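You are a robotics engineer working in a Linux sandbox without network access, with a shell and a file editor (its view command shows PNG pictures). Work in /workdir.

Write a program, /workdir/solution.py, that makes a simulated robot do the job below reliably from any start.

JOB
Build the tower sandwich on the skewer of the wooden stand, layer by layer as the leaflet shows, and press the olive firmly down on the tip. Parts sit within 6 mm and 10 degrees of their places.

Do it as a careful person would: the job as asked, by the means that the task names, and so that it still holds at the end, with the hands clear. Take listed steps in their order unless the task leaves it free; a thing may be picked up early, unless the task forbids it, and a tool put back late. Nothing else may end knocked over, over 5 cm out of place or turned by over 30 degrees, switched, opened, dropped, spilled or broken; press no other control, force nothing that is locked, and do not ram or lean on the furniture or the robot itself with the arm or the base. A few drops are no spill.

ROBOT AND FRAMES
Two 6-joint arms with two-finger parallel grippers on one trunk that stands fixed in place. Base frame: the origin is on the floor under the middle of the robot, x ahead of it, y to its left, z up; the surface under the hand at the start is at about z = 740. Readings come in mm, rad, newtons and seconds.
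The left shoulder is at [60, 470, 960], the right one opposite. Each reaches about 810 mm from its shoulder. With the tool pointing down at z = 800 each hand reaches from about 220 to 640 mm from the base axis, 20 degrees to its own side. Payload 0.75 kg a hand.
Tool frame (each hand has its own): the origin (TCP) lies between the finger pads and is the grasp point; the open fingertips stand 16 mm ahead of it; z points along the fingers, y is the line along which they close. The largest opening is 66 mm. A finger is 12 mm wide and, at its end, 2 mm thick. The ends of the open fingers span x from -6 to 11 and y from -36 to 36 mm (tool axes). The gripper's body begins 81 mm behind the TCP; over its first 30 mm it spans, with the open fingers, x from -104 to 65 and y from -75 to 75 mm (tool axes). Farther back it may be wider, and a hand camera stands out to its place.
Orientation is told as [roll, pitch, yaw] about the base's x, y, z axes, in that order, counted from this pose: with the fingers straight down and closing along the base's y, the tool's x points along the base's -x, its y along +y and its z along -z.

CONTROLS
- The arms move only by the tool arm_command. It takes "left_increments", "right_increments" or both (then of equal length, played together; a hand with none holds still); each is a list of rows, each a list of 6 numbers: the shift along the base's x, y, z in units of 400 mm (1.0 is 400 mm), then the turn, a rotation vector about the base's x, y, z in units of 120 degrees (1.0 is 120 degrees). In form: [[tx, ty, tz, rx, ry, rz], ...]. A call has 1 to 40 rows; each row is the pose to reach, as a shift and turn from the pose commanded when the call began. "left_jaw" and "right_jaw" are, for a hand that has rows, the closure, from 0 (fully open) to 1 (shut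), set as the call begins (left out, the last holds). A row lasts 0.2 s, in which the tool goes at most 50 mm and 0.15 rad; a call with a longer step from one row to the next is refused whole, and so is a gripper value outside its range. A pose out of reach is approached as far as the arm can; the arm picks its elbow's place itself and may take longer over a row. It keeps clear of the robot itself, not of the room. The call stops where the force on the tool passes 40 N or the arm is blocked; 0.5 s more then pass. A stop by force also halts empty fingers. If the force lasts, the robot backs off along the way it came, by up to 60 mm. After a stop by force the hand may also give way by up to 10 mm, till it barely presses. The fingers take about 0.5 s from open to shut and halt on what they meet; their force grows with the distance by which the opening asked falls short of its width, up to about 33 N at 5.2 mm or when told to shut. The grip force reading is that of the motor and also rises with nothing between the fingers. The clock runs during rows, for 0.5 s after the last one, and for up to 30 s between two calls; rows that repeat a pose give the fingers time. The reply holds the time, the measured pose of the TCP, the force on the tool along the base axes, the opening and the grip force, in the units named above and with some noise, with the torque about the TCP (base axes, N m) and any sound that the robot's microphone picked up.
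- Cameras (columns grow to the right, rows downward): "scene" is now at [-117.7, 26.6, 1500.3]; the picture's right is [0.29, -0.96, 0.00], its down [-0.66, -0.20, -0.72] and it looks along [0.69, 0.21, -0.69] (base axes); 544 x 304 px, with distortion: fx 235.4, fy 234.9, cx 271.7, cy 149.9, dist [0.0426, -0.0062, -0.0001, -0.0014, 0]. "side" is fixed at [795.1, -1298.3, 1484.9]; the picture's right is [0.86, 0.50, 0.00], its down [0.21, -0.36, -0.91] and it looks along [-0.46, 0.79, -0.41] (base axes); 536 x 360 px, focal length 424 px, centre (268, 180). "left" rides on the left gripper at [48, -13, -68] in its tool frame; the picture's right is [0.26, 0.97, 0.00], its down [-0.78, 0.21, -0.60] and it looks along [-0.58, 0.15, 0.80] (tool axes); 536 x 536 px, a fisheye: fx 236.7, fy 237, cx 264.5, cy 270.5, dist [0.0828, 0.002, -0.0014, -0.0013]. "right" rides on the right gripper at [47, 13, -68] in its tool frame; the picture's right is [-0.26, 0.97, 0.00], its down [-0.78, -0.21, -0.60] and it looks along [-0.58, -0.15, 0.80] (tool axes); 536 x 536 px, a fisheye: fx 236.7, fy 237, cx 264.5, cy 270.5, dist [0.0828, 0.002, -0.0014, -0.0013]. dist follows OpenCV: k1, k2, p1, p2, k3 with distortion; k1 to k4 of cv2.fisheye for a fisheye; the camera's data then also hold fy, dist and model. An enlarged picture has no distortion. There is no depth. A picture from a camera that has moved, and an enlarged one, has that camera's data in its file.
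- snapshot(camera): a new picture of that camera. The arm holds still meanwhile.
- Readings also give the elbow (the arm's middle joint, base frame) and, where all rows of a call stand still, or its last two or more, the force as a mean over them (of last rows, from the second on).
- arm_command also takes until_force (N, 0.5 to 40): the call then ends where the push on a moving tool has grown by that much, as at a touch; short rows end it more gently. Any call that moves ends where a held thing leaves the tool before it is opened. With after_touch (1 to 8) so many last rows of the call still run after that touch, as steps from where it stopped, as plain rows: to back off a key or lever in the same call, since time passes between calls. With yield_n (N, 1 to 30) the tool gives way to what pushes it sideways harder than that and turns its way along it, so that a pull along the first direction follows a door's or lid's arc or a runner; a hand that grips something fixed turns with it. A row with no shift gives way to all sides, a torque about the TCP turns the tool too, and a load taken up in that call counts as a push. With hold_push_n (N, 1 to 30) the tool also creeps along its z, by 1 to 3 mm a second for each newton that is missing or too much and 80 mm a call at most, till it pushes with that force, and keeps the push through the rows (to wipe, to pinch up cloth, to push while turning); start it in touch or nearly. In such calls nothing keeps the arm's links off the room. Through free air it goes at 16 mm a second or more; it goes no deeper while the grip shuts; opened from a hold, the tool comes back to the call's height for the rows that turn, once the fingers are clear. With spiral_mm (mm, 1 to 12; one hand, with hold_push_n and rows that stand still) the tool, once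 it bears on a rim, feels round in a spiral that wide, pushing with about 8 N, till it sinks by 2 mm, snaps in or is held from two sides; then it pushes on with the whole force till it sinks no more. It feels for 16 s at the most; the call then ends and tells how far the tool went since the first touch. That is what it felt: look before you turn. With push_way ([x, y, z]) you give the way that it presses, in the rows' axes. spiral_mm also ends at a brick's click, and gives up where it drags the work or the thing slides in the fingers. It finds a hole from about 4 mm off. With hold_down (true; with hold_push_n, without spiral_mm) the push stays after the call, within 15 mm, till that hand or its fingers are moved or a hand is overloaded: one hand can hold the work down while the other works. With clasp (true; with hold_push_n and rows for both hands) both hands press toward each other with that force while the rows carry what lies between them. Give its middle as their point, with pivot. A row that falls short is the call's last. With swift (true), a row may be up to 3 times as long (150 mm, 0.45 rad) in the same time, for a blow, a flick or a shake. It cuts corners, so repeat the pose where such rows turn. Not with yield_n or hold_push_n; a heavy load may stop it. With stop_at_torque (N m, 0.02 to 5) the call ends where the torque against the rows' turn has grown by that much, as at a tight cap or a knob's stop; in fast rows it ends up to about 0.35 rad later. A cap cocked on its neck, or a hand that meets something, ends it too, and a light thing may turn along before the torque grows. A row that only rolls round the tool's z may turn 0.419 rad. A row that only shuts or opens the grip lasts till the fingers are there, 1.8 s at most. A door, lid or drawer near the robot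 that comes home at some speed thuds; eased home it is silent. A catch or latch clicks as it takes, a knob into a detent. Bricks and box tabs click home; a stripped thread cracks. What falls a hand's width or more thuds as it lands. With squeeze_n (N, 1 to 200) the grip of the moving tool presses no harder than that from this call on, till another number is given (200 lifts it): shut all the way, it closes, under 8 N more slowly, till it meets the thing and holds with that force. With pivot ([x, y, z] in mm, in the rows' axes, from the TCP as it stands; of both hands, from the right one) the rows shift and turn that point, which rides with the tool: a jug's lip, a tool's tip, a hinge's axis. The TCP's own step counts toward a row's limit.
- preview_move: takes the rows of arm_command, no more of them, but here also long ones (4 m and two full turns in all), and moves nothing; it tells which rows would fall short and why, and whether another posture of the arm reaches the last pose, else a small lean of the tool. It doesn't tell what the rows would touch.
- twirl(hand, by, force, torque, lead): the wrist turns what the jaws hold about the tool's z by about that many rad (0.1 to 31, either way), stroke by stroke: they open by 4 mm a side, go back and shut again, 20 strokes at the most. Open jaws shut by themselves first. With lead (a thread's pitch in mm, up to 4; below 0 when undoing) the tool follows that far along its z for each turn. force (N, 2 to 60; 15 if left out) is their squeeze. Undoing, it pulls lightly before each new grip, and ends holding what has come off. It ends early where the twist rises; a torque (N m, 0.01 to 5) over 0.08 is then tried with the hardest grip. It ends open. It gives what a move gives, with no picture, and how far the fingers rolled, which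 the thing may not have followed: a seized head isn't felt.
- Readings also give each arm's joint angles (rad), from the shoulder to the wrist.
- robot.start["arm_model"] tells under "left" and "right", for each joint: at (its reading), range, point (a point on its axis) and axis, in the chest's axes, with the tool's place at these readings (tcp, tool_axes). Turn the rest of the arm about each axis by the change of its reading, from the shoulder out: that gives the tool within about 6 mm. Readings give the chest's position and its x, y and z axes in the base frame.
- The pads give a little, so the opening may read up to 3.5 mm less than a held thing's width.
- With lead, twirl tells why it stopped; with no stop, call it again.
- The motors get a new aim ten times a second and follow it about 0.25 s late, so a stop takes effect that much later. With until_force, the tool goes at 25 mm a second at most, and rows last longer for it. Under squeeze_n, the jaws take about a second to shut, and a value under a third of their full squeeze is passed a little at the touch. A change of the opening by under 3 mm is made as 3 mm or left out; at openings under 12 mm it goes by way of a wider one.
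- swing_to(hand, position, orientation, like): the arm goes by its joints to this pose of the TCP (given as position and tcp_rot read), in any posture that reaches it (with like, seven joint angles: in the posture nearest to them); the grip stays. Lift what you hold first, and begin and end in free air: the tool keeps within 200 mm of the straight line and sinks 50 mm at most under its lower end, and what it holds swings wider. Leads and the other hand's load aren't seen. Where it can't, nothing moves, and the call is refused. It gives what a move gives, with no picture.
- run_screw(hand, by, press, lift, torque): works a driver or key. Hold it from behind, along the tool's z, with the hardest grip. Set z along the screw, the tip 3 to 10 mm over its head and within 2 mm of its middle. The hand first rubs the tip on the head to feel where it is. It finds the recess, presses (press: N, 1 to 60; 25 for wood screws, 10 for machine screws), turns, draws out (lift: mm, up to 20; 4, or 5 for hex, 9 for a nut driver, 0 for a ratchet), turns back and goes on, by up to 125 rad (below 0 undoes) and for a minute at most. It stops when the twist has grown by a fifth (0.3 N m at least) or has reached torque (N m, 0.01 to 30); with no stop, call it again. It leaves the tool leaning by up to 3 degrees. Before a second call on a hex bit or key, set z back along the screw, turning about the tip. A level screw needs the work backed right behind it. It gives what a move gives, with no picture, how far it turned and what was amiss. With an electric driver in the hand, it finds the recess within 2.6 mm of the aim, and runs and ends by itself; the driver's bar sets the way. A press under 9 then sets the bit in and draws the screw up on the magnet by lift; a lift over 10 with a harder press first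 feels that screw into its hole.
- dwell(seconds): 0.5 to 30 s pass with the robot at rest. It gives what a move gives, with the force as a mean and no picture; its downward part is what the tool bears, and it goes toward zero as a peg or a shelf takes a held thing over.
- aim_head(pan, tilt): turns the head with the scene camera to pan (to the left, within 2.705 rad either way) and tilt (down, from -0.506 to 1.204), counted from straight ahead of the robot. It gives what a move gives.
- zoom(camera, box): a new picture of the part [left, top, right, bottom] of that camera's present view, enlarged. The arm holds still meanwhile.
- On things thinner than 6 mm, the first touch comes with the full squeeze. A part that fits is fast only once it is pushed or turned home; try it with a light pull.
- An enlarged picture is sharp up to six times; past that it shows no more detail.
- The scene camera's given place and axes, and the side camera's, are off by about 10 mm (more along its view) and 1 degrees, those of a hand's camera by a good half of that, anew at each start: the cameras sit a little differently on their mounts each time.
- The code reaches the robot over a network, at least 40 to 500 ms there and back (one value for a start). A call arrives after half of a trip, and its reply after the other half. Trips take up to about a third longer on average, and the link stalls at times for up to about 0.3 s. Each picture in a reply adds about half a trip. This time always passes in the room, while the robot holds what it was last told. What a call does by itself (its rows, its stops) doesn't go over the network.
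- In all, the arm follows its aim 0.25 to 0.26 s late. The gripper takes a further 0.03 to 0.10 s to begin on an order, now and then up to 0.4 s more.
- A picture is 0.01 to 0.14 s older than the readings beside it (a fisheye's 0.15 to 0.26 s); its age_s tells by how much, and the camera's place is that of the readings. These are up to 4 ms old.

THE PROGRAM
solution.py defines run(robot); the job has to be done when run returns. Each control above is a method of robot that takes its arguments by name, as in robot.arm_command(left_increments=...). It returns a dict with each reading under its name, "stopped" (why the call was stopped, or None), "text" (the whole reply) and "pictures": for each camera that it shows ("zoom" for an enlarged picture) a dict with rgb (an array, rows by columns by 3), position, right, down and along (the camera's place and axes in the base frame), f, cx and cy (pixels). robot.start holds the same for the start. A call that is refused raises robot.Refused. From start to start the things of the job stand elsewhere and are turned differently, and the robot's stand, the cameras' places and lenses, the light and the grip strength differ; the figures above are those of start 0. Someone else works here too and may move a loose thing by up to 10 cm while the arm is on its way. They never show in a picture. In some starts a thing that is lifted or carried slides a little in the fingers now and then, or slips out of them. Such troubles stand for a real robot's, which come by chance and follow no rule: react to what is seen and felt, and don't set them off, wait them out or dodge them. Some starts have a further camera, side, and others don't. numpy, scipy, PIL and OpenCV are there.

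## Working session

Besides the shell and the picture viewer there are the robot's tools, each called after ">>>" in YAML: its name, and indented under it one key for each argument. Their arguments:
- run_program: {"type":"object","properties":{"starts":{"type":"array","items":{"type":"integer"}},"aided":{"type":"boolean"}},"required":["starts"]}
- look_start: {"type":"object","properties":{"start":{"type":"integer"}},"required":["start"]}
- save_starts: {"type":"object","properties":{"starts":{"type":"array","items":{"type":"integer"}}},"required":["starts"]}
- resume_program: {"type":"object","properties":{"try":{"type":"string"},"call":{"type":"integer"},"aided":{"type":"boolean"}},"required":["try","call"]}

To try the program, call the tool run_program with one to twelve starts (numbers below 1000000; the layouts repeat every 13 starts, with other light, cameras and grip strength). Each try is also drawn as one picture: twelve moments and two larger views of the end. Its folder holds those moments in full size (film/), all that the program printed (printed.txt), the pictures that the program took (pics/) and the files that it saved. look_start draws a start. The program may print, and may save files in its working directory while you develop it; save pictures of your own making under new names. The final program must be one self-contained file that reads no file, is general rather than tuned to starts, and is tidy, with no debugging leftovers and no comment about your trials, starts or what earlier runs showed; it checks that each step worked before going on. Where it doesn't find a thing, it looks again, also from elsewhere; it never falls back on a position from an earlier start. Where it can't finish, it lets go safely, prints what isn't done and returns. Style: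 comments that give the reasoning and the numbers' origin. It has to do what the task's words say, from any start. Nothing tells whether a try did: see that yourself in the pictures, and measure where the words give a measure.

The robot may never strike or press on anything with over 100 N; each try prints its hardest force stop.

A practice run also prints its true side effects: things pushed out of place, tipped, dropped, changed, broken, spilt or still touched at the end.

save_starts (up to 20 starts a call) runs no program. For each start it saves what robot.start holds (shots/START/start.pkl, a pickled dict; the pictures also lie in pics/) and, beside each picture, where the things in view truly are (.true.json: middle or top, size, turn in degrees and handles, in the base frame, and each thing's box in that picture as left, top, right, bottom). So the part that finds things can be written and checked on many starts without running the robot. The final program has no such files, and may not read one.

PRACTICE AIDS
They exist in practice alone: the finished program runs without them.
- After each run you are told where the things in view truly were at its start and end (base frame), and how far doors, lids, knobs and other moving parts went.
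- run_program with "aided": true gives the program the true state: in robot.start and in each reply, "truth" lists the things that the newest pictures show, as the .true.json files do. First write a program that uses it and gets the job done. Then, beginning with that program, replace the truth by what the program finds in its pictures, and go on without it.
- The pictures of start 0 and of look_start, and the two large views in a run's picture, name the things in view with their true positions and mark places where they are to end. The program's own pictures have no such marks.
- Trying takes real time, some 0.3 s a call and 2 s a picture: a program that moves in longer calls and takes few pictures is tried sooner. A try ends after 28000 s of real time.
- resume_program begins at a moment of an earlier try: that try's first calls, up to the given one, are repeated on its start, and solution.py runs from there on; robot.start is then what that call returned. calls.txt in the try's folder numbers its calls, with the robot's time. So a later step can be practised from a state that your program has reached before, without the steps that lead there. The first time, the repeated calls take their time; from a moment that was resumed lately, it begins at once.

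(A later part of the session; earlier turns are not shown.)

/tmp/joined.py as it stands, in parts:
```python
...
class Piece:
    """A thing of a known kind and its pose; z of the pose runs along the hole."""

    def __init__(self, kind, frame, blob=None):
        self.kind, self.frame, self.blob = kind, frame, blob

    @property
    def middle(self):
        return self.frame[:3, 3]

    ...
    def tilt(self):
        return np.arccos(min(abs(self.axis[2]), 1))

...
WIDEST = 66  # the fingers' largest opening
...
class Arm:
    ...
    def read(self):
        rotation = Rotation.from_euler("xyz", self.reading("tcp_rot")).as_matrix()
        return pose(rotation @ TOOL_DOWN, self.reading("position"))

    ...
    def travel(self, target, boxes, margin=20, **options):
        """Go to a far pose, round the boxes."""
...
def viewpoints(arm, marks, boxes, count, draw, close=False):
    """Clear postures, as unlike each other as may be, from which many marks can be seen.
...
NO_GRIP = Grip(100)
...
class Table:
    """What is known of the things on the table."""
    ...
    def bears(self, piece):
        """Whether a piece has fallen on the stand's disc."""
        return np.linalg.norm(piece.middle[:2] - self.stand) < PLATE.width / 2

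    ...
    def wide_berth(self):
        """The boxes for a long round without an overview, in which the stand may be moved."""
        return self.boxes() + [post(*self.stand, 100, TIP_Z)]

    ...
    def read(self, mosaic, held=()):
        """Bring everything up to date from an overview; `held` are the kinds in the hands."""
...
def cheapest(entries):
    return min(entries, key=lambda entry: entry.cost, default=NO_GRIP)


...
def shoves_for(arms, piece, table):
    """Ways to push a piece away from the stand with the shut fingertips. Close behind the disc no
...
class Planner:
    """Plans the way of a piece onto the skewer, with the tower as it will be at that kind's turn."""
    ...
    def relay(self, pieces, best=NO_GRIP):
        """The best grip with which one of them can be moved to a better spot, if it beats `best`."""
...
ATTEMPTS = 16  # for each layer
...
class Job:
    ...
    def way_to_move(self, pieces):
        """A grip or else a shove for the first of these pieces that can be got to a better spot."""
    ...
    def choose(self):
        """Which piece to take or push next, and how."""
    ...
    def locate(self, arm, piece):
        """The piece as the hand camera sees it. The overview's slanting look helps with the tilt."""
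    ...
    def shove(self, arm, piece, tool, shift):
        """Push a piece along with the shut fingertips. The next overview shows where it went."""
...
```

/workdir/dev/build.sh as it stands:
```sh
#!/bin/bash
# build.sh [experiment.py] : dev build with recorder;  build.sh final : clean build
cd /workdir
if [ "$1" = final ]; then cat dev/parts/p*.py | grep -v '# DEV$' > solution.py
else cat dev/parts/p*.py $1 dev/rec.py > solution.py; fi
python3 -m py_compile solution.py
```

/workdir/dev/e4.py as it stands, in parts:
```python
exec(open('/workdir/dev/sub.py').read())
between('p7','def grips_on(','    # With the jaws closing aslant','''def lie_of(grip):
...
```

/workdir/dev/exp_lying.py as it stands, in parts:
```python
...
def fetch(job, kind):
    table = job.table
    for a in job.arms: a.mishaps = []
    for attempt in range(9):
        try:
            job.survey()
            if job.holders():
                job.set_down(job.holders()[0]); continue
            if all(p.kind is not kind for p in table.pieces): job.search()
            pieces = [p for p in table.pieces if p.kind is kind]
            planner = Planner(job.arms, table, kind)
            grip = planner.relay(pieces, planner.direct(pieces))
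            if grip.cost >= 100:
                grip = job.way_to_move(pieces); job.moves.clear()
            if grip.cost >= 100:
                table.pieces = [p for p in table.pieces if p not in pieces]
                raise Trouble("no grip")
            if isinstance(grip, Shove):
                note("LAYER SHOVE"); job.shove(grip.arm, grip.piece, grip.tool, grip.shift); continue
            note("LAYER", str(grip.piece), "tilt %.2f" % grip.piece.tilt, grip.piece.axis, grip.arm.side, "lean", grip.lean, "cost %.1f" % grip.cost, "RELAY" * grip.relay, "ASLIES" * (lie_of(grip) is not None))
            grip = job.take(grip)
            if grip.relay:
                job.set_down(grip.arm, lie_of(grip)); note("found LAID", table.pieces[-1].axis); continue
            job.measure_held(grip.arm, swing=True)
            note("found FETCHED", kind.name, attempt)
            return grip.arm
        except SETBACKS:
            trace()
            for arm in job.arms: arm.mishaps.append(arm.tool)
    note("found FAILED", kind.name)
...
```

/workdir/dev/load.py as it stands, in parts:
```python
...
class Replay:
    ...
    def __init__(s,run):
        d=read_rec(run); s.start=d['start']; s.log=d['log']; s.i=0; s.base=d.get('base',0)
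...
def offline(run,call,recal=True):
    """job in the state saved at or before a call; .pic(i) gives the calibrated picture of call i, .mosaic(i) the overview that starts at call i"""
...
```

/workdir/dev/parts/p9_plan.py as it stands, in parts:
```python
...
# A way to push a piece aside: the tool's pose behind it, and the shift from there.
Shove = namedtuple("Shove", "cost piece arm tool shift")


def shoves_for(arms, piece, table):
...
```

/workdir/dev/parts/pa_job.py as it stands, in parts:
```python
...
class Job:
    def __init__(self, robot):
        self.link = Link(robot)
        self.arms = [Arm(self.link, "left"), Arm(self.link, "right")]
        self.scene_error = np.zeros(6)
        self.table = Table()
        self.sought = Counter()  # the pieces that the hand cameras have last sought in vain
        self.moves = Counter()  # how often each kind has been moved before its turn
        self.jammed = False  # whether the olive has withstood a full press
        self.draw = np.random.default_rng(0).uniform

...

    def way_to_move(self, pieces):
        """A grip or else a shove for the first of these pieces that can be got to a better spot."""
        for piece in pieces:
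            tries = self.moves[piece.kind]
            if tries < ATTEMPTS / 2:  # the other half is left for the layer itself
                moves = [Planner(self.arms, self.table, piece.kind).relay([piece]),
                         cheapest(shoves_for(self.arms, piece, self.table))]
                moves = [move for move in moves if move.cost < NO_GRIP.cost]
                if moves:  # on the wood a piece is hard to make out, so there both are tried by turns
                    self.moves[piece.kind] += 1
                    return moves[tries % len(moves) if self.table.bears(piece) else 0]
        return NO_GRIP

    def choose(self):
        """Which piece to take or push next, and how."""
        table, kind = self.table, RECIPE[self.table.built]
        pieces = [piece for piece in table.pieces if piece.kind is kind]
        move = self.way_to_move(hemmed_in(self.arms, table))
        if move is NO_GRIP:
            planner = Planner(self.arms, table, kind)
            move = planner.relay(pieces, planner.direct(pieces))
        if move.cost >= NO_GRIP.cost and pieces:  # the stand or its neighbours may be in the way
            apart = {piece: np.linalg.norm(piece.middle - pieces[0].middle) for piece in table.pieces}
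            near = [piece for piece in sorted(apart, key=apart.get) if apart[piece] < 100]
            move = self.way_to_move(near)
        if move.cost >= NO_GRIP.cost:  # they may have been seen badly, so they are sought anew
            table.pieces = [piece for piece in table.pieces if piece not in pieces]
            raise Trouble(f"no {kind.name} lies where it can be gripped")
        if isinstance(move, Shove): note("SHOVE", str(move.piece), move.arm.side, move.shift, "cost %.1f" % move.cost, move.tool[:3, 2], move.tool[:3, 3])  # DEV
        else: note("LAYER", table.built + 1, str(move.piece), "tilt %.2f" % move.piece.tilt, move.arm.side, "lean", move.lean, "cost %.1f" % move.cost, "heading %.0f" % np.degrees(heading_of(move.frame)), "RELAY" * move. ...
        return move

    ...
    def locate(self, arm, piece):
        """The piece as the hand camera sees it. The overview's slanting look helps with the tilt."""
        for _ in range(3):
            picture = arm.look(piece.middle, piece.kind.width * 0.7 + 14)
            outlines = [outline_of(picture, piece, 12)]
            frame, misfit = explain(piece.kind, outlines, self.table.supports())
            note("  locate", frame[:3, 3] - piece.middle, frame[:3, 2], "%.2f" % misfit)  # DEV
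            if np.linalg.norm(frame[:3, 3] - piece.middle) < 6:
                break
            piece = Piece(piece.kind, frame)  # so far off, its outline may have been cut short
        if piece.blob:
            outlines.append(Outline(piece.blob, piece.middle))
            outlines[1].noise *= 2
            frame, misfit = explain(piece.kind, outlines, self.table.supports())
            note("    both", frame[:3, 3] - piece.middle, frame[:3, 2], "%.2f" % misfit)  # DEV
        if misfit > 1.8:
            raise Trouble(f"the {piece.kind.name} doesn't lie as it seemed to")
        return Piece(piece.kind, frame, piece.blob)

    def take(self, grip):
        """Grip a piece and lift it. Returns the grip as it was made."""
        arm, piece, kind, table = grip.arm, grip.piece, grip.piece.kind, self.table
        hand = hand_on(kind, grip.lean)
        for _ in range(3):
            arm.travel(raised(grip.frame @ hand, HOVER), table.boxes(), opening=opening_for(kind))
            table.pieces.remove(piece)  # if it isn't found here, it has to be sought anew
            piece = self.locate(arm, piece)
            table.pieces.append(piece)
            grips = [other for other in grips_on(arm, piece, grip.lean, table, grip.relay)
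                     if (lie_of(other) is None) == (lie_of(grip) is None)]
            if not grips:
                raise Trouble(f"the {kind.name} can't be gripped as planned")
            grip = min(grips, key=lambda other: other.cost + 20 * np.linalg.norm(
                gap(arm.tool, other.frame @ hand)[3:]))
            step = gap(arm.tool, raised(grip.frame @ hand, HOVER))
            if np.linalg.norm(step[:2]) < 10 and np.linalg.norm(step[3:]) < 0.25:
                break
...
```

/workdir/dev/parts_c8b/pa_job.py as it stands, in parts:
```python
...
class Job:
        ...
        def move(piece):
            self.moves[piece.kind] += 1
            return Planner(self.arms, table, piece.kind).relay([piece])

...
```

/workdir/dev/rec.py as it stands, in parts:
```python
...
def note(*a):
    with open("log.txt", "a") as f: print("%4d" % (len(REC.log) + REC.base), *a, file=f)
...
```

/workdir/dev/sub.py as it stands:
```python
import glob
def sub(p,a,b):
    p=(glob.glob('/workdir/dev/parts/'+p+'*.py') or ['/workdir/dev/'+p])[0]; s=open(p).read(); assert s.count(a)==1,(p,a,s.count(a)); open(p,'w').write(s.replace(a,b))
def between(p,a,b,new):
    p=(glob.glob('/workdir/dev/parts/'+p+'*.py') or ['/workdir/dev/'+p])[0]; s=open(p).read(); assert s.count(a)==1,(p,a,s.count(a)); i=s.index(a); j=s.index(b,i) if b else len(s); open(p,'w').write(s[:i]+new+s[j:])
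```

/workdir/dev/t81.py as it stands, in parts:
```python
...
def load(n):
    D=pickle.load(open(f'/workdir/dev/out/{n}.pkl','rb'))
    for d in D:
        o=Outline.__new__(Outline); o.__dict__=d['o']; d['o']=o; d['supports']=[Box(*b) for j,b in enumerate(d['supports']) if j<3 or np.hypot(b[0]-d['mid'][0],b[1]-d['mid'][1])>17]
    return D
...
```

```bash
cd /workdir && cat dev/rec.py && sed -n '/^def viewpoints/,/^def /p' dev/parts/p5* | tail -9 && cat > /tmp/e.py <<'EOF'
exec(open('/workdir/dev/sub.py').read())
sub('pa','''        self.moves = Counter()''','''        self.located = []  # the pieces that they have seen from close by
        self.moves = Counter()''')
between('pa','''    def way_to_move(self, pieces):''','''    def choose(self):''','''    def way_to_move(self, pieces):
        """A grip or else a shove for the first of these pieces that can be got to a better spot.
        Where no grip seems to fit, a closer look comes first: from the head, a thing on the
        board's edge looks much like one on the table behind it."""
        for piece in pieces:
            tries = self.moves[piece.kind]
            if tries < ATTEMPTS / 2:  # the other half is left for the layer itself
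                grip = Planner(self.arms, self.table, piece.kind).relay([piece])
                moves = [Look(0, piece) if grip is NO_GRIP and piece not in self.located else grip,
                         cheapest(shoves_for(self.arms, piece, self.table))]
                moves = [move for move in moves if move.cost < NO_GRIP.cost]
                if moves:  # by the stand a piece is hard to make out, so there they are tried by turns
                    self.moves[piece.kind] += 1
                    return moves[tries % len(moves) if self.table.bears(piece) or grip is NO_GRIP else 0]
        return NO_GRIP

''')
sub('pa','''        if isinstance(move, Shove): note("SHOVE"''','''        if isinstance(move, Look): note("LOOK", str(move.piece))  # DEV
        elif isinstance(move, Shove): note("SHOVE"''')
sub('pa','''The overview's slanting look helps with the tilt."""
        for _ in range(3):''','''The overview's slanting look helps with the tilt."""
        self.table.pieces.remove(piece)  # if it isn't found here, it has to be sought anew
        for _ in range(3):''')
sub('pa','''        return Piece(piece.kind, frame, piece.blob)

''','''        piece = Piece(piece.kind, frame, piece.blob)
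        self.table.pieces.append(piece)
        self.located.append(piece)
        return piece

    def inspect(self, piece):
        """Locate a piece with the nearer hand, from wherever that can see it."""
        arm = min(self.arms, key=lambda arm: np.linalg.norm(piece.middle - arm.chain.shoulder))
        boxes = self.table.wide_berth()
        tool, = viewpoints(arm, piece.middle[None], boxes, 1, self.draw)
        arm.travel(tool, boxes, margin=40, opening=WIDEST)
        self.locate(arm, piece)

''')
sub('pa','''            table.pieces.remove(piece)  # if it isn't found here, it has to be sought anew
            piece = self.locate(arm, piece)
            table.pieces.append(piece)
''','''            piece = self.locate(arm, piece)
''')
sub('pa','''        if isinstance(move, Shove):
            self.shove(''','''        if isinstance(move, Look):
            self.inspect(move.piece)
        elif isinstance(move, Shove):
            self.shove(''')
sub('p9','''Shove = namedtuple("Shove", "cost piece arm tool shift")
''','''Shove = namedtuple("Shove", "cost piece arm tool shift")
Look = namedtuple("Look", "cost piece")
''')
sub('exp_lying.py','''            if isinstance(grip, Shove):''','''            if isinstance(grip, Look):
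                note("LOOK"); job.inspect(grip.piece); continue
            if isinstance(grip, Shove):''')
EOF
python3 /tmp/e.py; awk 'length>104 && !/# DEV/ {print FILENAME": "$0}' dev/parts/*.py
```

```text
# ---- DEV recorder
import pickle, traceback, time, os
np.set_printoptions(precision=2, suppress=True, linewidth=200)
class Rec:
    def __init__(s, robot):
        s._r = robot; s.start = robot.start; s.Refused = robot.Refused; s.log = []; s.t = Counter(); s.states = []; s.base = 0
    def __getattr__(s, name):
        def f(**kw):
            t = time.time(); r = getattr(s._r, name)(**kw); s.t[name] += time.time() - t
            c = {k: v for k, v in r.items()}
            if c.get("pictures"):
                c["pictures"] = {k: dict(v, rgb=cv2.imencode(".png", v["rgb"])[1]) for k, v in c["pictures"].items()}
            with open("rec.stream", "ab") as out: pickle.dump((name, kw, c), out)
            s.log.append(0)
            if r.get("stopped"): note("  [%s stopped: %s]" % (name, r["stopped"]))
            for k in r:
                if "out of reach" in k: note("  [short: %s]" % str(r[k])[:150])
            for l in r["text"].split("\n"):
                if "sound" in l or "hear" in l: note("  [%s]" % l)
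            return r
        return f
def snap(job):
    t = job.table
    REC.states.append(dict(call=len(REC.log) + REC.base, scene=job.scene_error, arms=[(a.errors, a.lead, a.held and (a.held.kind.name, a.held.frame)) for a in job.arms],
        stand=t.stand, grain=t.grain, board=tuple(t.board), leaflet=[tuple(b) for b in t.leaflet], layers=t.built, pieces=[(p.kind.name, p.frame) for p in t.pieces], view=t.view and getattr(t.view, "call", None)))
    dump_state()
def dump_state():
    pickle.dump(dict(start=REC.start, states=REC.states, base=REC.base), open("state.pkl", "wb"))
def restore(job, st):
    kinds = {k.name: k for k in RECIPE}; t = job.table
    job.scene_error = st["scene"]
    for a, (e, l, h) in zip(job.arms, st["arms"]): a.errors, a.lead, a.held = e if len(e) > 17 else np.r_[e[:10], 0, 0, e[10], 0, 0, e[11:]], l, h and Piece(kinds[h[0]], h[1])
    t.stand, t.grain, t.board, t.leaflet = st["stand"], st["grain"], Box(*st["board"]), [Box(*b) for b in st["leaflet"]]
    t.built = st["layers"]; t.pieces = [Piece(kinds[n], f) for n, f in st["pieces"]]
def read_rec(run):
    if os.path.exists("/workdir/runs/%s/rec.pkl" % run): return pickle.load(open("/workdir/runs/%s/rec.pkl" % run, "rb"))
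    d = pickle.load(open("/workdir/runs/%s/state.pkl" % run, "rb")); d["log"] = []
    with open("/workdir/runs/%s/rec.stream" % run, "rb") as f:
        while True:
            try: d["log"].append(pickle.load(f))
            except Exception: return d
def resumed(robot, run, call):
    d = pickle.load(open("/workdir/runs/%s/state.pkl" % run, "rb")); now = robot.start
    robot.start = d["start"]; robot.base = call; job = Job(robot); job.link.readings = now
    st = [s for s in d["states"] if s["call"] <= call][-1]; restore(job, st)
    if st.get("view"):
        r = read_rec(st["view"][0]); i = st["view"][1] - r["base"] - 1
        ps = [Picture(dict(v, rgb=cv2.imdecode(v["rgb"], 1)), job.link.tints["scene"]) for l in r["log"][i:i + 8] if l[0] in ("zoom", "snapshot") for v in l[2]["pictures"].values()]
        m = job.table.view = stitch(ps[0], ps[1:]); m.frame = nudged(m.given, job.scene_error); m.call = st["view"]
    return job
_run = run
def run(robot):
    global REC
    REC = r = Rec(robot); t = time.time(); dump_state()
    try: _run(r)
    except Exception: traceback.print_exc(file=__import__("sys").stdout)
    finally:
        dump_state()
        print("real %.0f s" % (time.time() - t), {k: round(v) for k, v in r.t.items()}, "cpu %.0f" % time.process_time(), "MB", __import__("resource").getrusage(0).ru_maxrss // 1024)
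def note(*a):
    with open("log.txt", "a") as f: print("%4d" % (len(REC.log) + REC.base), *a, file=f)
def stamp(m): m.call = (os.path.basename(os.getcwd()), len(REC.log) + REC.base - 7)
def trace(): note(traceback.format_exc().strip().split("\n")[-1], "<", " ".join("%s:%d" % (f.name, f.lineno) for f in traceback.extract_tb(__import__("sys").exc_info()[2])[1:]))
def heading_of(frame): return np.arctan2(frame[1, 0], frame[0, 0])
    while chosen:
        nearest = min(chosen, key=lambda i: np.abs(angles[good[i]] - here).sum())
        chosen.remove(nearest)
        tour.append(tools[good[nearest]])
        here = angles[good[nearest]]
    return tour


def only_holes(picture):
dev/parts/pa_job.py:                     return moves[tries % len(moves) if self.table.bears(piece) or grip is NO_GRIP else 0]
```

```bash
cd /workdir && cat > /tmp/e.py <<'EOF'
exec(open('/workdir/dev/sub.py').read())
sub('pa','''        self.located = []  # the pieces that they have seen from close by
''','')
sub('pa','''        piece = Piece(piece.kind, frame, piece.blob)
        self.table.pieces.append(piece)
        self.located.append(piece)
        return piece
''','''        self.table.pieces.append(Piece(piece.kind, frame, piece.blob, located=True))
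        return self.table.pieces[-1]
''')
sub('pa','piece not in self.located else','not piece.located else')
sub('pa','''                    return moves[tries % len(moves) if self.table.bears(piece) or grip is NO_GRIP else 0]
''','''                    by_turns = self.table.bears(piece) or grip is NO_GRIP
                    return moves[tries % len(moves) if by_turns else 0]
''')
sub('p3','''    def __init__(self, kind, frame, blob=None):
        self.kind, self.frame, self.blob = kind, frame, blob
''','''    def __init__(self, kind, frame, blob=None, located=False):
        self.kind, self.frame, self.blob = kind, frame, blob
        self.located = located  # whether a hand camera has had a look at this very piece
''')
EOF
python3 /tmp/e.py; cat > dev/t84.py <<'EOF'
# first calibrated overview of dev runs, read with the present code, against the recorded state
exec(open('/workdir/dev/load.py').read())
def note(*a): pass
for run in sys.argv[1:]:
    st=pickle.load(open(f'/workdir/runs/{run}/state.pkl','rb'))['states'][0]
    if not st.get('view') or st['view'][0]!=run: continue
    job=offline(run,st['call']); old=job.table.pieces; T=Table(); T.read(job.table.view); out=[]
    for p in T.pieces:
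        q=min([o for o in old if o.kind is p.kind] or [p],key=lambda o:np.linalg.norm(o.middle-p.middle))
        if np.linalg.norm(q.middle-p.middle)>4 or abs(q.tilt-p.tilt)>0.15: out.append('%s t%.1f was %s t%.1f'%(p,p.tilt,q.middle.round(),q.tilt))
    print(run,int(run.split('start')[1])%13,len(T.pieces),len(old),out,flush=True); del job
EOF
time python3 dev/t84.py $(ls runs | grep -E "^0(39|40|41|47|48|54|55)_")
```

```text
039_start507 0 19 19 []
039_start508 1 19 19 []
039_start509 2 19 19 []
039_start510 3 19 19 []
039_start511 4 19 19 []
039_start512 5 19 19 []
039_start513 6 19 19 []
040_start514 7 19 19 []
040_start515 8 19 19 []
040_start516 9 19 19 []
040_start517 10 19 19 []
040_start518 11 19 19 []
040_start519 12 19 19 []
040_start520 0 19 19 []
041_start621 10 19 19 []
041_start622 11 19 19 []
041_start623 12 19 19 []
041_start624 0 19 19 []
041_start625 1 19 19 []
041_start626 2 19 19 []
041_start627 3 19 19 []
047_start801 8 19 19 []
047_start802 9 18 18 []
047_start803 10 19 19 []
047_start804 11 19 19 []
047_start805 12 19 19 []
047_start806 0 19 19 []
047_start807 1 19 19 []
048_start808 2 19 19 []
048_start809 3 19 19 []
048_start810 4 19 19 []
048_start811 5 19 19 []
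048_start812 6 19 19 []
048_start813 7 19 19 []
048_start814 8 19 19 []
054_start1008 7 19 19 []
054_start1009 8 19 19 []
054_start1010 9 19 19 []
054_start1011 10 19 19 []
054_start1012 11 19 19 []
054_start1014 0 19 19 []
054_start1027 0 19 19 []
055_start1005 4 19 19 []
055_start1007 6 19 19 []
055_start1009 8 19 19 []
055_start1010 9 19 19 ['olive at (673, -54, 752) t0.0 was [657. -53. 765.] t0.0']
055_start1012 11 19 19 []
real	3m55.070s
user	4m12.243s
sys	0m4.031s
```

```bash
cd /workdir && dev/build.sh && cp -r dev/parts dev/parts_c14
```

```text
(no output)
```

>>> run_program:
  starts: [1010,1101,1102,1097,1098,1096,1094]

```text
start 1010: the program ran to its end; ended at 1656 s after 987 calls; force stops 0; side effects: none; picture: runs/057_start1010/film.png
truly, at the start (base frame, mm): wooden skewer stand middle [500.0, 140.0, 874.0], turned -90.0 degrees; large toast square middle [642.0, 382.0, 758.0], turned 165.0 degrees; chicken patty middle [610.0, 295.0, 758.0], turned -84.0 degrees; cheddar square middle [469.0, -292.0, 756.0], turned 165.0 degrees; tomato round middle [626.0, -144.0, 756.0], turned 5.0 degrees; large toast square middle [633.0, 516.0, 758.0], turned -121.0 degrees; omelette square middle [515.0, 295.0, 757.0], turned -91.0 degrees; sausage round middle [682.0, -266.0, 752.0], turned 20.0 degrees; tomato round middle [598.0, -269.0, 756.0], turned 79.0 degrees; medium toast square middle [473.0, 386.0, 758.0], turned -117.0 degrees; cheddar square middle [623.0, 130.0, 756.0], turned -63.0 degrees; sausage round middle [515.0, -110.0, 757.0], turned -86.0 degrees; cucumber round middle [509.0, -194.0, 756.0], turned 128.0 degrees; medium toast square middle [523.0, 536.0, 758.0], turned 60.0 degrees; cucumber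 round middle [418.0, -138.0, 756.0], turned -82.0 degrees; small toast square middle [403.0, 280.0, 758.0], turned -84.0 degrees
truly, at the end (base frame, mm): wooden skewer stand middle [500.0, 140.0, 874.0], turned -90.0 degrees; large toast square middle [499.0, 141.0, 821.0], turned 90.0 degrees; chicken patty middle [499.0, 139.0, 791.0], turned -101.0 degrees; cheddar square middle [498.0, 141.0, 874.0], turned -89.0 degrees; tomato round middle [499.0, 140.0, 853.0], turned 41.0 degrees; large toast square middle [499.0, 141.0, 778.0], turned -180.0 degrees; omelette square middle [501.0, 141.0, 833.0], turned -1.0 degrees; sausage round middle [499.0, 139.0, 883.0], turned 115.0 degrees; tomato round middle [498.0, 140.0, 811.0], turned -172.0 degrees; medium toast square middle [500.0, 139.0, 904.0], turned 1.0 degrees; cheddar square middle [499.0, 141.0, 802.0], turned 1.0 degrees; sausage round middle [499.0, 140.0, 843.0], turned 24.0 degrees; cucumber round middle [500.0, 140.0, 914.0], turned -129.0 degrees; medium toast square middle [499.0, 140.0, 863.0], turned 91.0 degrees; cucumber round middle [499.0, 140.0, 893.0], turned -31.0 degrees; small toast square middle [499.0, 139.0, 925.0], turned 0.0 degrees
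All layers are on the skewer, and the olive has snapped home.
real 1492 s {'arm_command': 1029, 'aim_head': 0, 'dwell': 1, 'snapshot': 71, 'zoom': 202} cpu 152 MB 487

start 1101: the program ran to its end; ended at 1757 s after 1011 calls; force stops 0; side effects: none; picture: runs/057_start1101/film.png
truly, at the start (base frame, mm): wooden skewer stand middle [500.0, 140.0, 874.0], turned -90.0 degrees; large toast square middle [642.0, 382.0, 758.0], turned 165.0 degrees; chicken patty middle [610.0, 295.0, 758.0], turned -84.0 degrees; cheddar square middle [469.0, -292.0, 756.0], turned 165.0 degrees; tomato round middle [626.0, -144.0, 756.0], turned 5.0 degrees; large toast square middle [633.0, 516.0, 758.0], turned -121.0 degrees; omelette square middle [515.0, 295.0, 757.0], turned -91.0 degrees; sausage round middle [682.0, -266.0, 752.0], turned 20.0 degrees; tomato round middle [598.0, -269.0, 756.0], turned 79.0 degrees; medium toast square middle [473.0, 386.0, 758.0], turned -117.0 degrees; cheddar square middle [623.0, 130.0, 756.0], turned -63.0 degrees; sausage round middle [515.0, -110.0, 757.0], turned -86.0 degrees; cucumber round middle [509.0, -194.0, 756.0], turned 128.0 degrees; medium toast square middle [523.0, 536.0, 758.0], turned 60.0 degrees; cucumber round middle [418.0, -138.0, 756.0], turned -82.0 degrees; small toast square middle [403.0, 280.0, 758.0], turned -84.0 degrees
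truly, at the end (base frame, mm): wooden skewer stand middle [500.0, 140.0, 874.0], turned -90.0 degrees; large toast square middle [500.0, 140.0, 821.0], turned 91.0 degrees; chicken patty middle [498.0, 141.0, 791.0], turned -104.0 degrees; cheddar square middle [499.0, 142.0, 874.0], turned -91.0 degrees; tomato round middle [498.0, 142.0, 853.0], turned 46.0 degrees; large toast square middle [502.0, 140.0, 778.0], turned -180.0 degrees; omelette square middle [499.0, 140.0, 833.0], turned 1.0 degrees; sausage round middle [499.0, 141.0, 883.0], turned 115.0 degrees; tomato round middle [499.0, 141.0, 811.0], turned -175.0 degrees; medium toast square middle [501.0, 141.0, 904.0], turned 1.0 degrees; cheddar square middle [499.0, 141.0, 802.0], turned 1.0 degrees; sausage round middle [500.0, 139.0, 843.0], turned 28.0 degrees; cucumber round middle [499.0, 140.0, 914.0], turned -127.0 degrees; medium toast square middle [500.0, 141.0, 863.0], turned 90.0 degrees; cucumber round middle [499.0, 140.0, 893.0], turned -26.0 degrees; small toast square middle [500.0, 141.0, 953.0], turned 1.0 degrees
All layers are on the skewer, and the olive has snapped home.
real 1580 s {'arm_command': 1105, 'aim_head': 1, 'dwell': 1, 'snapshot': 71, 'zoom': 216} cpu 153 MB 483

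start 1102: the program ran to its end; ended at 1805 s after 952 calls; force stops 0; side effects: none; picture: runs/057_start1102/film.png
truly, at the start (base frame, mm): wooden skewer stand middle [450.0, 190.0, 874.0], turned -90.0 degrees; large toast square middle [581.0, 437.0, 758.0], turned -18.0 degrees; chicken patty middle [544.0, 316.0, 758.0], turned 111.0 degrees; cheddar square middle [440.0, -224.0, 756.0], turned -8.0 degrees; tomato round middle [630.0, -88.0, 753.0], turned -75.0 degrees; large toast square middle [536.0, 575.0, 758.0], turned 160.0 degrees; omelette square middle [423.0, 328.0, 757.0], turned 85.0 degrees; sausage round middle [635.0, -171.0, 752.0], turned -97.0 degrees; tomato round middle [537.0, -111.0, 756.0], turned -111.0 degrees; medium toast square middle [301.0, 583.0, 758.0], turned -31.0 degrees; cheddar square middle [586.0, 16.0, 756.0], turned -169.0 degrees; sausage round middle [465.0, -60.0, 757.0], turned -86.0 degrees; cucumber round middle [321.0, -201.0, 756.0], turned 136.0 degrees; medium toast square middle [448.0, 574.0, 758.0], turned -10.0 degrees; cucumber round middle [438.0, -116.0, 756.0], turned -3.0 degrees; small toast square middle [294.0, 499.0, 756.0], turned -48.0 degrees
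truly, at the end (base frame, mm): wooden skewer stand middle [450.0, 190.0, 874.0], turned -90.0 degrees; large toast square middle [451.0, 190.0, 821.0], turned -89.0 degrees; chicken patty middle [450.0, 190.0, 791.0], turned 160.0 degrees; cheddar square middle [451.0, 190.0, 802.0], turned 0.0 degrees; tomato round middle [450.0, 190.0, 853.0], turned -105.0 degrees; large toast square middle [452.0, 190.0, 778.0], turned 179.0 degrees; omelette square middle [450.0, 190.0, 833.0], turned 90.0 degrees; sausage round middle [452.0, 190.0, 883.0], turned -100.0 degrees; tomato round middle [450.0, 191.0, 811.0], turned -110.0 degrees; medium toast square middle [450.0, 191.0, 863.0], turned 90.0 degrees; cheddar square middle [450.0, 191.0, 874.0], turned -180.0 degrees; sausage round middle [451.0, 192.0, 843.0], turned -14.0 degrees; cucumber round middle [450.0, 191.0, 914.0], turned -166.0 degrees; medium toast square middle [450.0, 191.0, 904.0], turned 90.0 degrees; cucumber round middle [452.0, 190.0, 893.0], turned 61.0 degrees; small toast square middle [449.0, 189.0, 953.0], turned 90.0 degrees
All layers are on the skewer, and the olive has snapped home.
real 1559 s {'arm_command': 1053, 'aim_head': 1, 'dwell': 1, 'snapshot': 74, 'zoom': 237} cpu 161 MB 460

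start 1097: the program ran to its end; ended at 1944 s after 894 calls; force stops 0; side effects: none; picture: runs/057_start1097/film.png
truly, at the start (base frame, mm): wooden skewer stand middle [434.0, 127.0, 874.0], turned 76.0 degrees; large toast square middle [699.0, 515.0, 746.0], turned -79.0 degrees; chicken patty middle [703.0, 405.0, 746.0], turned -83.0 degrees; cheddar square middle [420.0, -51.0, 756.0], turned 157.0 degrees; tomato round middle [601.0, -111.0, 756.0], turned -89.0 degrees; large toast square middle [484.0, 569.0, 758.0], turned -150.0 degrees; omelette square middle [479.0, 292.0, 757.0], turned 7.0 degrees; sausage round middle [457.0, -254.0, 757.0], turned -147.0 degrees; tomato round middle [497.0, -120.0, 756.0], turned 133.0 degrees; medium toast square middle [388.0, 390.0, 758.0], turned -142.0 degrees; cheddar square middle [698.0, -204.0, 744.0], turned 18.0 degrees; sausage round middle [389.0, -258.0, 757.0], turned 11.0 degrees; cucumber round middle [318.0, -230.0, 756.0], turned 106.0 degrees; medium toast square middle [428.0, 470.0, 758.0], turned -106.0 degrees; cucumber round middle [315.0, -138.0, 756.0], turned 156.0 degrees; small toast square middle [314.0, 410.0, 758.0], turned -53.0 degrees
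truly, at the end (base frame, mm): wooden skewer stand middle [434.0, 127.0, 874.0], turned 76.0 degrees; large toast square middle [433.0, 129.0, 821.0], turned 167.0 degrees; chicken patty middle [433.0, 128.0, 791.0], turned -39.0 degrees; cheddar square middle [433.0, 128.0, 802.0], turned 76.0 degrees; tomato round middle [433.0, 128.0, 853.0], turned -111.0 degrees; large toast square middle [433.0, 127.0, 778.0], turned 166.0 degrees; omelette square middle [434.0, 130.0, 833.0], turned -104.0 degrees; sausage round middle [434.0, 126.0, 883.0], turned 167.0 degrees; tomato round middle [433.0, 128.0, 811.0], turned 172.0 degrees; medium toast square middle [434.0, 127.0, 904.0], turned -14.0 degrees; cheddar square middle [433.0, 129.0, 874.0], turned -104.0 degrees; sausage round middle [433.0, 129.0, 843.0], turned 121.0 degrees; cucumber round middle [434.0, 127.0, 914.0], turned 14.0 degrees; medium toast square middle [433.0, 128.0, 863.0], turned -104.0 degrees; cucumber round middle [434.0, 127.0, 893.0], turned -129.0 degrees; small toast square middle [433.0, 128.0, 925.0], turned -14.0 degrees
All layers are on the skewer, and the olive has snapped home.
real 1696 s {'arm_command': 1137, 'aim_head': 1, 'dwell': 1, 'snapshot': 84, 'zoom': 284} cpu 155 MB 473

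start 1098: the program ran to its end; ended at 1466 s after 813 calls; force stops 0; side effects: none; picture: runs/057_start1098/film.png
truly, at the start (base frame, mm): wooden skewer stand middle [450.0, -2.0, 874.0], turned -115.0 degrees; large toast square middle [600.0, 293.0, 758.0], turned -89.0 degrees; chicken patty middle [608.0, 86.0, 758.0], turned -121.0 degrees; cheddar square middle [438.0, -141.0, 756.0], turned -174.0 degrees; tomato round middle [372.0, -368.0, 756.0], turned 56.0 degrees; large toast square middle [625.0, 472.0, 758.0], turned -50.0 degrees; omelette square middle [506.0, 197.0, 757.0], turned -90.0 degrees; sausage round middle [511.0, -356.0, 757.0], turned -128.0 degrees; tomato round middle [628.0, -223.0, 756.0], turned 165.0 degrees; medium toast square middle [505.0, 292.0, 758.0], turned -89.0 degrees; cheddar square middle [748.0, -283.0, 744.0], turned 32.0 degrees; sausage round middle [465.0, -275.0, 757.0], turned 64.0 degrees; cucumber round middle [655.0, -339.0, 756.0], turned 10.0 degrees; medium toast square middle [426.0, 390.0, 758.0], turned -109.0 degrees; cucumber round middle [381.0, -265.0, 756.0], turned 86.0 degrees; small toast square middle [405.0, 236.0, 758.0], turned 133.0 degrees
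truly, at the end (base frame, mm): wooden skewer stand middle [450.0, -2.0, 874.0], turned -115.0 degrees; large toast square middle [451.0, -2.0, 821.0], turned -24.0 degrees; chicken patty middle [449.0, -2.0, 791.0], turned 156.0 degrees; cheddar square middle [451.0, -4.0, 802.0], turned -115.0 degrees; tomato round middle [450.0, -3.0, 811.0], turned 133.0 degrees; large toast square middle [451.0, -1.0, 778.0], turned -115.0 degrees; omelette square middle [450.0, -3.0, 833.0], turned -24.0 degrees; sausage round middle [450.0, -3.0, 883.0], turned -40.0 degrees; tomato round middle [450.0, -3.0, 853.0], turned -163.0 degrees; medium toast square middle [450.0, -1.0, 904.0], turned -24.0 degrees; cheddar square middle [451.0, -3.0, 874.0], turned 66.0 degrees; sausage round middle [450.0, -1.0, 843.0], turned -44.0 degrees; cucumber round middle [450.0, -3.0, 893.0], turned 59.0 degrees; medium toast square middle [449.0, -1.0, 863.0], turned -24.0 degrees; cucumber round middle [451.0, -3.0, 914.0], turned 35.0 degrees; small toast square middle [449.0, -3.0, 925.0], turned -114.0 degrees
Layer 4: the right arm stopped in row 24 (right hand): the held thing left the tool; the commanded pose is now the measured one.
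All layers are on the skewer, and the olive has snapped home.
real 1301 s {'arm_command': 879, 'aim_head': 0, 'dwell': 0, 'snapshot': 70, 'zoom': 195} cpu 127 MB 459

start 1096: the program ran to its end; ended at 1287 s after 786 calls; force stops 0; side effects: none; picture: runs/057_start1096/film.png
truly, at the start (base frame, mm): wooden skewer stand middle [438.0, 41.0, 874.0], turned -91.0 degrees; large toast square middle [677.0, 368.0, 746.0], turned -16.0 degrees; chicken patty middle [568.0, 125.0, 758.0], turned -171.0 degrees; cheddar square middle [291.0, -118.0, 756.0], turned -23.0 degrees; tomato round middle [608.0, -321.0, 754.0], turned 58.0 degrees; large toast square middle [546.0, 339.0, 758.0], turned -113.0 degrees; omelette square middle [468.0, 204.0, 757.0], turned 125.0 degrees; sausage round middle [474.0, -231.0, 757.0], turned -141.0 degrees; tomato round middle [543.0, -211.0, 756.0], turned -92.0 degrees; medium toast square middle [358.0, 284.0, 758.0], turned 104.0 degrees; cheddar square middle [508.0, -113.0, 756.0], turned 87.0 degrees; sausage round middle [430.0, -363.0, 757.0], turned 164.0 degrees; cucumber round middle [357.0, -358.0, 756.0], turned -108.0 degrees; medium toast square middle [345.0, 414.0, 758.0], turned -12.0 degrees; cucumber round middle [383.0, -280.0, 756.0], turned -64.0 degrees; small toast square middle [297.0, 94.0, 758.0], turned -158.0 degrees
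truly, at the end (base frame, mm): wooden skewer stand middle [438.0, 41.0, 874.0], turned -91.0 degrees; large toast square middle [437.0, 42.0, 821.0], turned -90.0 degrees; chicken patty middle [436.0, 43.0, 791.0], turned 142.0 degrees; cheddar square middle [437.0, 42.0, 802.0], turned -92.0 degrees; tomato round middle [438.0, 41.0, 811.0], turned 94.0 degrees; large toast square middle [437.0, 40.0, 778.0], turned 90.0 degrees; omelette square middle [437.0, 42.0, 833.0], turned 0.0 degrees; sausage round middle [438.0, 41.0, 883.0], turned -107.0 degrees; tomato round middle [438.0, 40.0, 853.0], turned -161.0 degrees; medium toast square middle [437.0, 42.0, 863.0], turned 180.0 degrees; cheddar square middle [438.0, 41.0, 874.0], turned 179.0 degrees; sausage round middle [438.0, 40.0, 843.0], turned -142.0 degrees; cucumber round middle [438.0, 40.0, 914.0], turned 110.0 degrees; medium toast square middle [437.0, 42.0, 904.0], turned -180.0 degrees; cucumber round middle [437.0, 41.0, 893.0], turned 21.0 degrees; small toast square middle [439.0, 40.0, 953.0], turned -89.0 degrees
All layers are on the skewer, and the olive has snapped home.
real 1167 s {'arm_command': 776, 'aim_head': 0, 'dwell': 0, 'snapshot': 67, 'zoom': 173} cpu 121 MB 473

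start 1094: the program ran to its end; ended at 1437 s after 850 calls; force stops 0; side effects: none; picture: runs/057_start1094/film.png
truly, at the start (base frame, mm): wooden skewer stand middle [450.0, 90.0, 874.0], turned -90.0 degrees; large toast square middle [705.0, 395.0, 746.0], turned 20.0 degrees; chicken patty middle [573.0, 150.0, 758.0], turned -103.0 degrees; cheddar square middle [294.0, -53.0, 754.0], turned 129.0 degrees; tomato round middle [535.0, -241.0, 756.0], turned 157.0 degrees; large toast square middle [610.0, 513.0, 758.0], turned 53.0 degrees; omelette square middle [449.0, 230.0, 757.0], turned -114.0 degrees; sausage round middle [611.0, -315.0, 757.0], turned 6.0 degrees; tomato round middle [560.0, -160.0, 756.0], turned -91.0 degrees; medium toast square middle [305.0, 372.0, 758.0], turned -100.0 degrees; cheddar square middle [710.0, -192.0, 744.0], turned 87.0 degrees; sausage round middle [364.0, -219.0, 757.0], turned -100.0 degrees; cucumber round middle [419.0, -307.0, 756.0], turned -5.0 degrees; medium toast square middle [475.0, 419.0, 758.0], turned -43.0 degrees; cucumber round middle [375.0, -160.0, 756.0], turned -86.0 degrees; small toast square middle [314.0, 16.0, 758.0], turned -128.0 degrees
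truly, at the end (base frame, mm): wooden skewer stand middle [450.0, 90.0, 874.0], turned -90.0 degrees; large toast square middle [449.0, 89.0, 821.0], turned -1.0 degrees; chicken patty middle [450.0, 92.0, 791.0], turned -32.0 degrees; cheddar square middle [450.0, 92.0, 802.0], turned -91.0 degrees; tomato round middle [448.0, 90.0, 811.0], turned -160.0 degrees; large toast square middle [450.0, 90.0, 778.0], turned 2.0 degrees; omelette square middle [449.0, 89.0, 833.0], turned -89.0 degrees; sausage round middle [452.0, 92.0, 883.0], turned 31.0 degrees; tomato round middle [449.0, 91.0, 853.0], turned 83.0 degrees; medium toast square middle [449.0, 91.0, 863.0], turned -91.0 degrees; cheddar square middle [450.0, 92.0, 874.0], turned 88.0 degrees; sausage round middle [448.0, 90.0, 843.0], turned -132.0 degrees; cucumber round middle [449.0, 92.0, 893.0], turned 80.0 degrees; medium toast square middle [448.0, 90.0, 904.0], turned 0.0 degrees; cucumber round middle [449.0, 90.0, 914.0], turned -37.0 degrees; small toast square middle [448.0, 91.0, 953.0], turned 90.0 degrees
Layer 4: the right arm stopped in row 8 (right hand): the held thing left the tool; the commanded pose is now the measured one.
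Layer 8: the tomato sits awry in the fingers.
All layers are on the skewer, and the olive has snapped home.
real 1274 s {'arm_command': 855, 'aim_head': 0, 'dwell': 0, 'snapshot': 69, 'zoom': 186} cpu 130 MB 460
```

```bash
cd /workdir && for r in runs/057_*; do echo "== $r"; grep -h "LOOK\|SHOVE\|TAKE OFF\|Trouble" $r/log.txt | cut -c1-150; sed -n '/LAYER 19 olive/,$p' $r/log.txt | grep -E "held|both|heard|perched|grown|press " | cut -c1-70 | awk '/press/{n++; if(n>2) next} {print}' | tail -12; done | cut -c1-150 | head -120
```

```text
== runs/057_start1010
 143 LOOK olive at (673, -53, 752)
 936     both [ 0.23 -0.34  0.  ] [ 0. -0.  1.] 0.09
 942   held [-0.8  -0.15] 0.75 swing 0.0 0.00 width 18.8 5.0
 946   held [0.85 0.3 ] 0.70 swing 0.0 0.00 width 18.0 2.9
 950   held [-1.55 -0.15] 0.71 swing 0.0 0.00 width 17.6 5.8
 965   grown? 1.00 0.2 [66.79  0.63  0.49]
 969   press [-0.56 -0.05  2.94] [-3.0, 3.1, 2.3]
 970   press [-0.35  0.03  1.32] [-1.1, 1.1, 4.6]
 975   [heard: snap]
 987   grown? 1.00 0.2 [67.06  0.63  0.49]
== runs/057_start1094
 264 <run_path>.Trouble: the right arm stopped in row 8 (right hand): the held thing left the tool; the commanded pose is now the measured one < advan
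 391 <run_path>.Trouble: the tomato sits awry in the fingers < advance:2184 add_layer:2167 thread:2072 aim:2047
 803     both [ 0.34 -0.77 -0.01] [0. 0. 1.] 0.12
 809   held [0.1 0.3] 0.71 swing 0.0 0.00 width 18.6 6.3
 814   held [-0.5  0. ] 0.66 swing 0.0 0.00 width 18.6 6.5
 818   held [0.25 0.3 ] 0.63 swing 0.0 0.00 width 18.6 6.8
 832   grown? 1.00 0.6 [66.61  0.65  0.46]
 835   press [ 0.29 -0.16  2.92] [-1.0, 1.4, 3.3]
 836   press [ 0.2  -0.18  1.72] [-1.7, -0.2, 6.3]
 839   [heard: snap]
 850   grown? 1.00 0.7 [66.66  0.66  0.48]
== runs/057_start1096
 738     both [ 0.71 -0.28  0.01] [0. 0. 1.] 0.10
 743   held [-1.25  0.  ] 0.66 swing -0.0 0.00 width 18.1 5.0
 748   held [-0.2  0. ] 0.64 swing -0.0 0.00 width 17.9 5.3
 751   held [ 1.9 -0.3] 0.62 swing -0.0 0.00 width 17.7 4.6
 766   grown? 1.00 0.3 [67.47  0.61  0.46]
 769   press [-1.28  1.23  3.37] [2.4, 0.3, 4.0]
 770   press [-1.47  1.52  1.77] [-4.5, 3.2, 3.8]
 775   [heard: snap]
 786   grown? 1.00 0.3 [67.78  0.62  0.47]
== runs/057_start1097
 842     both [ 0.77 -0.21  0.  ] [-0. -0.  1.] 0.15
 848   held [-0.65 -0.45] 0.70 swing 0.0 0.00 width 17.8 3.0
 853   held [0.1  0.75] 0.67 swing 0.0 0.00 width 17.8 2.5
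 859   held [0.1  0.15] 0.67 swing 0.0 0.00 width 17.8 2.6
 874   grown? 1.00 0.5 [66.49  0.64  0.47]
 877   press [-0.21  0.53  3.99] [0.1, -1.3, 3.9]
 878   press [-0.    1.14  1.68] [-5.7, 0.0, 4.0]
 883   [heard: snap]
 894   grown? 1.00 0.5 [66.69  0.64  0.47]
== runs/057_start1098
 253 <run_path>.Trouble: the right arm stopped in row 24 (right hand): the held thing left the tool; the commanded pose is now the measured one < adva
 763     both [ 1.82 -2.43 -0.01] [0. 0. 1.] 0.18
 769   held [-0.35  0.6 ] 0.71 swing -0.0 0.00 width 19.0 4.1
 777   held [-0.5  -0.15] 0.72 swing -0.0 0.00 width 19.0 4.3
 780   held [-0.8  -0.45] 0.71 swing -0.0 0.00 width 19.0 4.1
 795   grown? 1.00 1.2 [66.64  0.64  0.42]
 798   press [-1.32  0.49  2.53] [1.1, 2.3, 4.2]
 799   press [-1.32  0.48  2.25] [-3.6, -2.9, 5.8]
 802   [heard: snap]
 813   grown? 1.00 1.0 [66.51  0.64  0.44]
== runs/057_start1101
 144 LOOK olive at (673, -55, 752)
 959     both [-0.23 -0.4   0.01] [-0. -0.  1.] 0.11
 965   held [-1.1 -0.3] 0.71 swing 0.0 0.00 width 18.9 5.2
 969   held [0.4  0.15] 0.70 swing 0.0 0.00 width 18.9 5.4
 973   held [ 0.25 -0.45] 0.69 swing 0.0 0.00 width 18.9 5.3
 988   grown? 1.00 0.3 [66.55  0.63  0.48]
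 993   press [-0.82  1.26  3.26] [-1.0, 3.3, 2.0]
 994   press [-1.11  1.25  1.64] [0.7, 1.5, 4.6]
 999   [heard: snap]
1011   grown? 1.00 0.2 [66.63  0.63  0.49]
== runs/057_start1102
 903     both [ 0.57  0.75 -0.01] [-0.  0.  1.] 0.17
 908   held [-0.05  1.35] 0.73 swing -0.0 0.00 width 17.6 6.7
 913   held [ 0.55 -1.05] 0.71 swing -0.0 0.00 width 17.6 6.4
 917   held [-0.5 -0.3] 0.70 swing -0.0 0.00 width 17.6 6.9
 932   grown? 1.00 0.3 [67.23  0.63  0.49]
 936   press [0.71 0.06 4.32] [2.6, 0.5, 4.2]
 937   press [ 0.86 -0.3   2.02] [-0.6, 0.8, 5.3]
 941   [heard: snap]
 952   grown? 1.00 0.2 [66.88  0.63  0.5 ]
```

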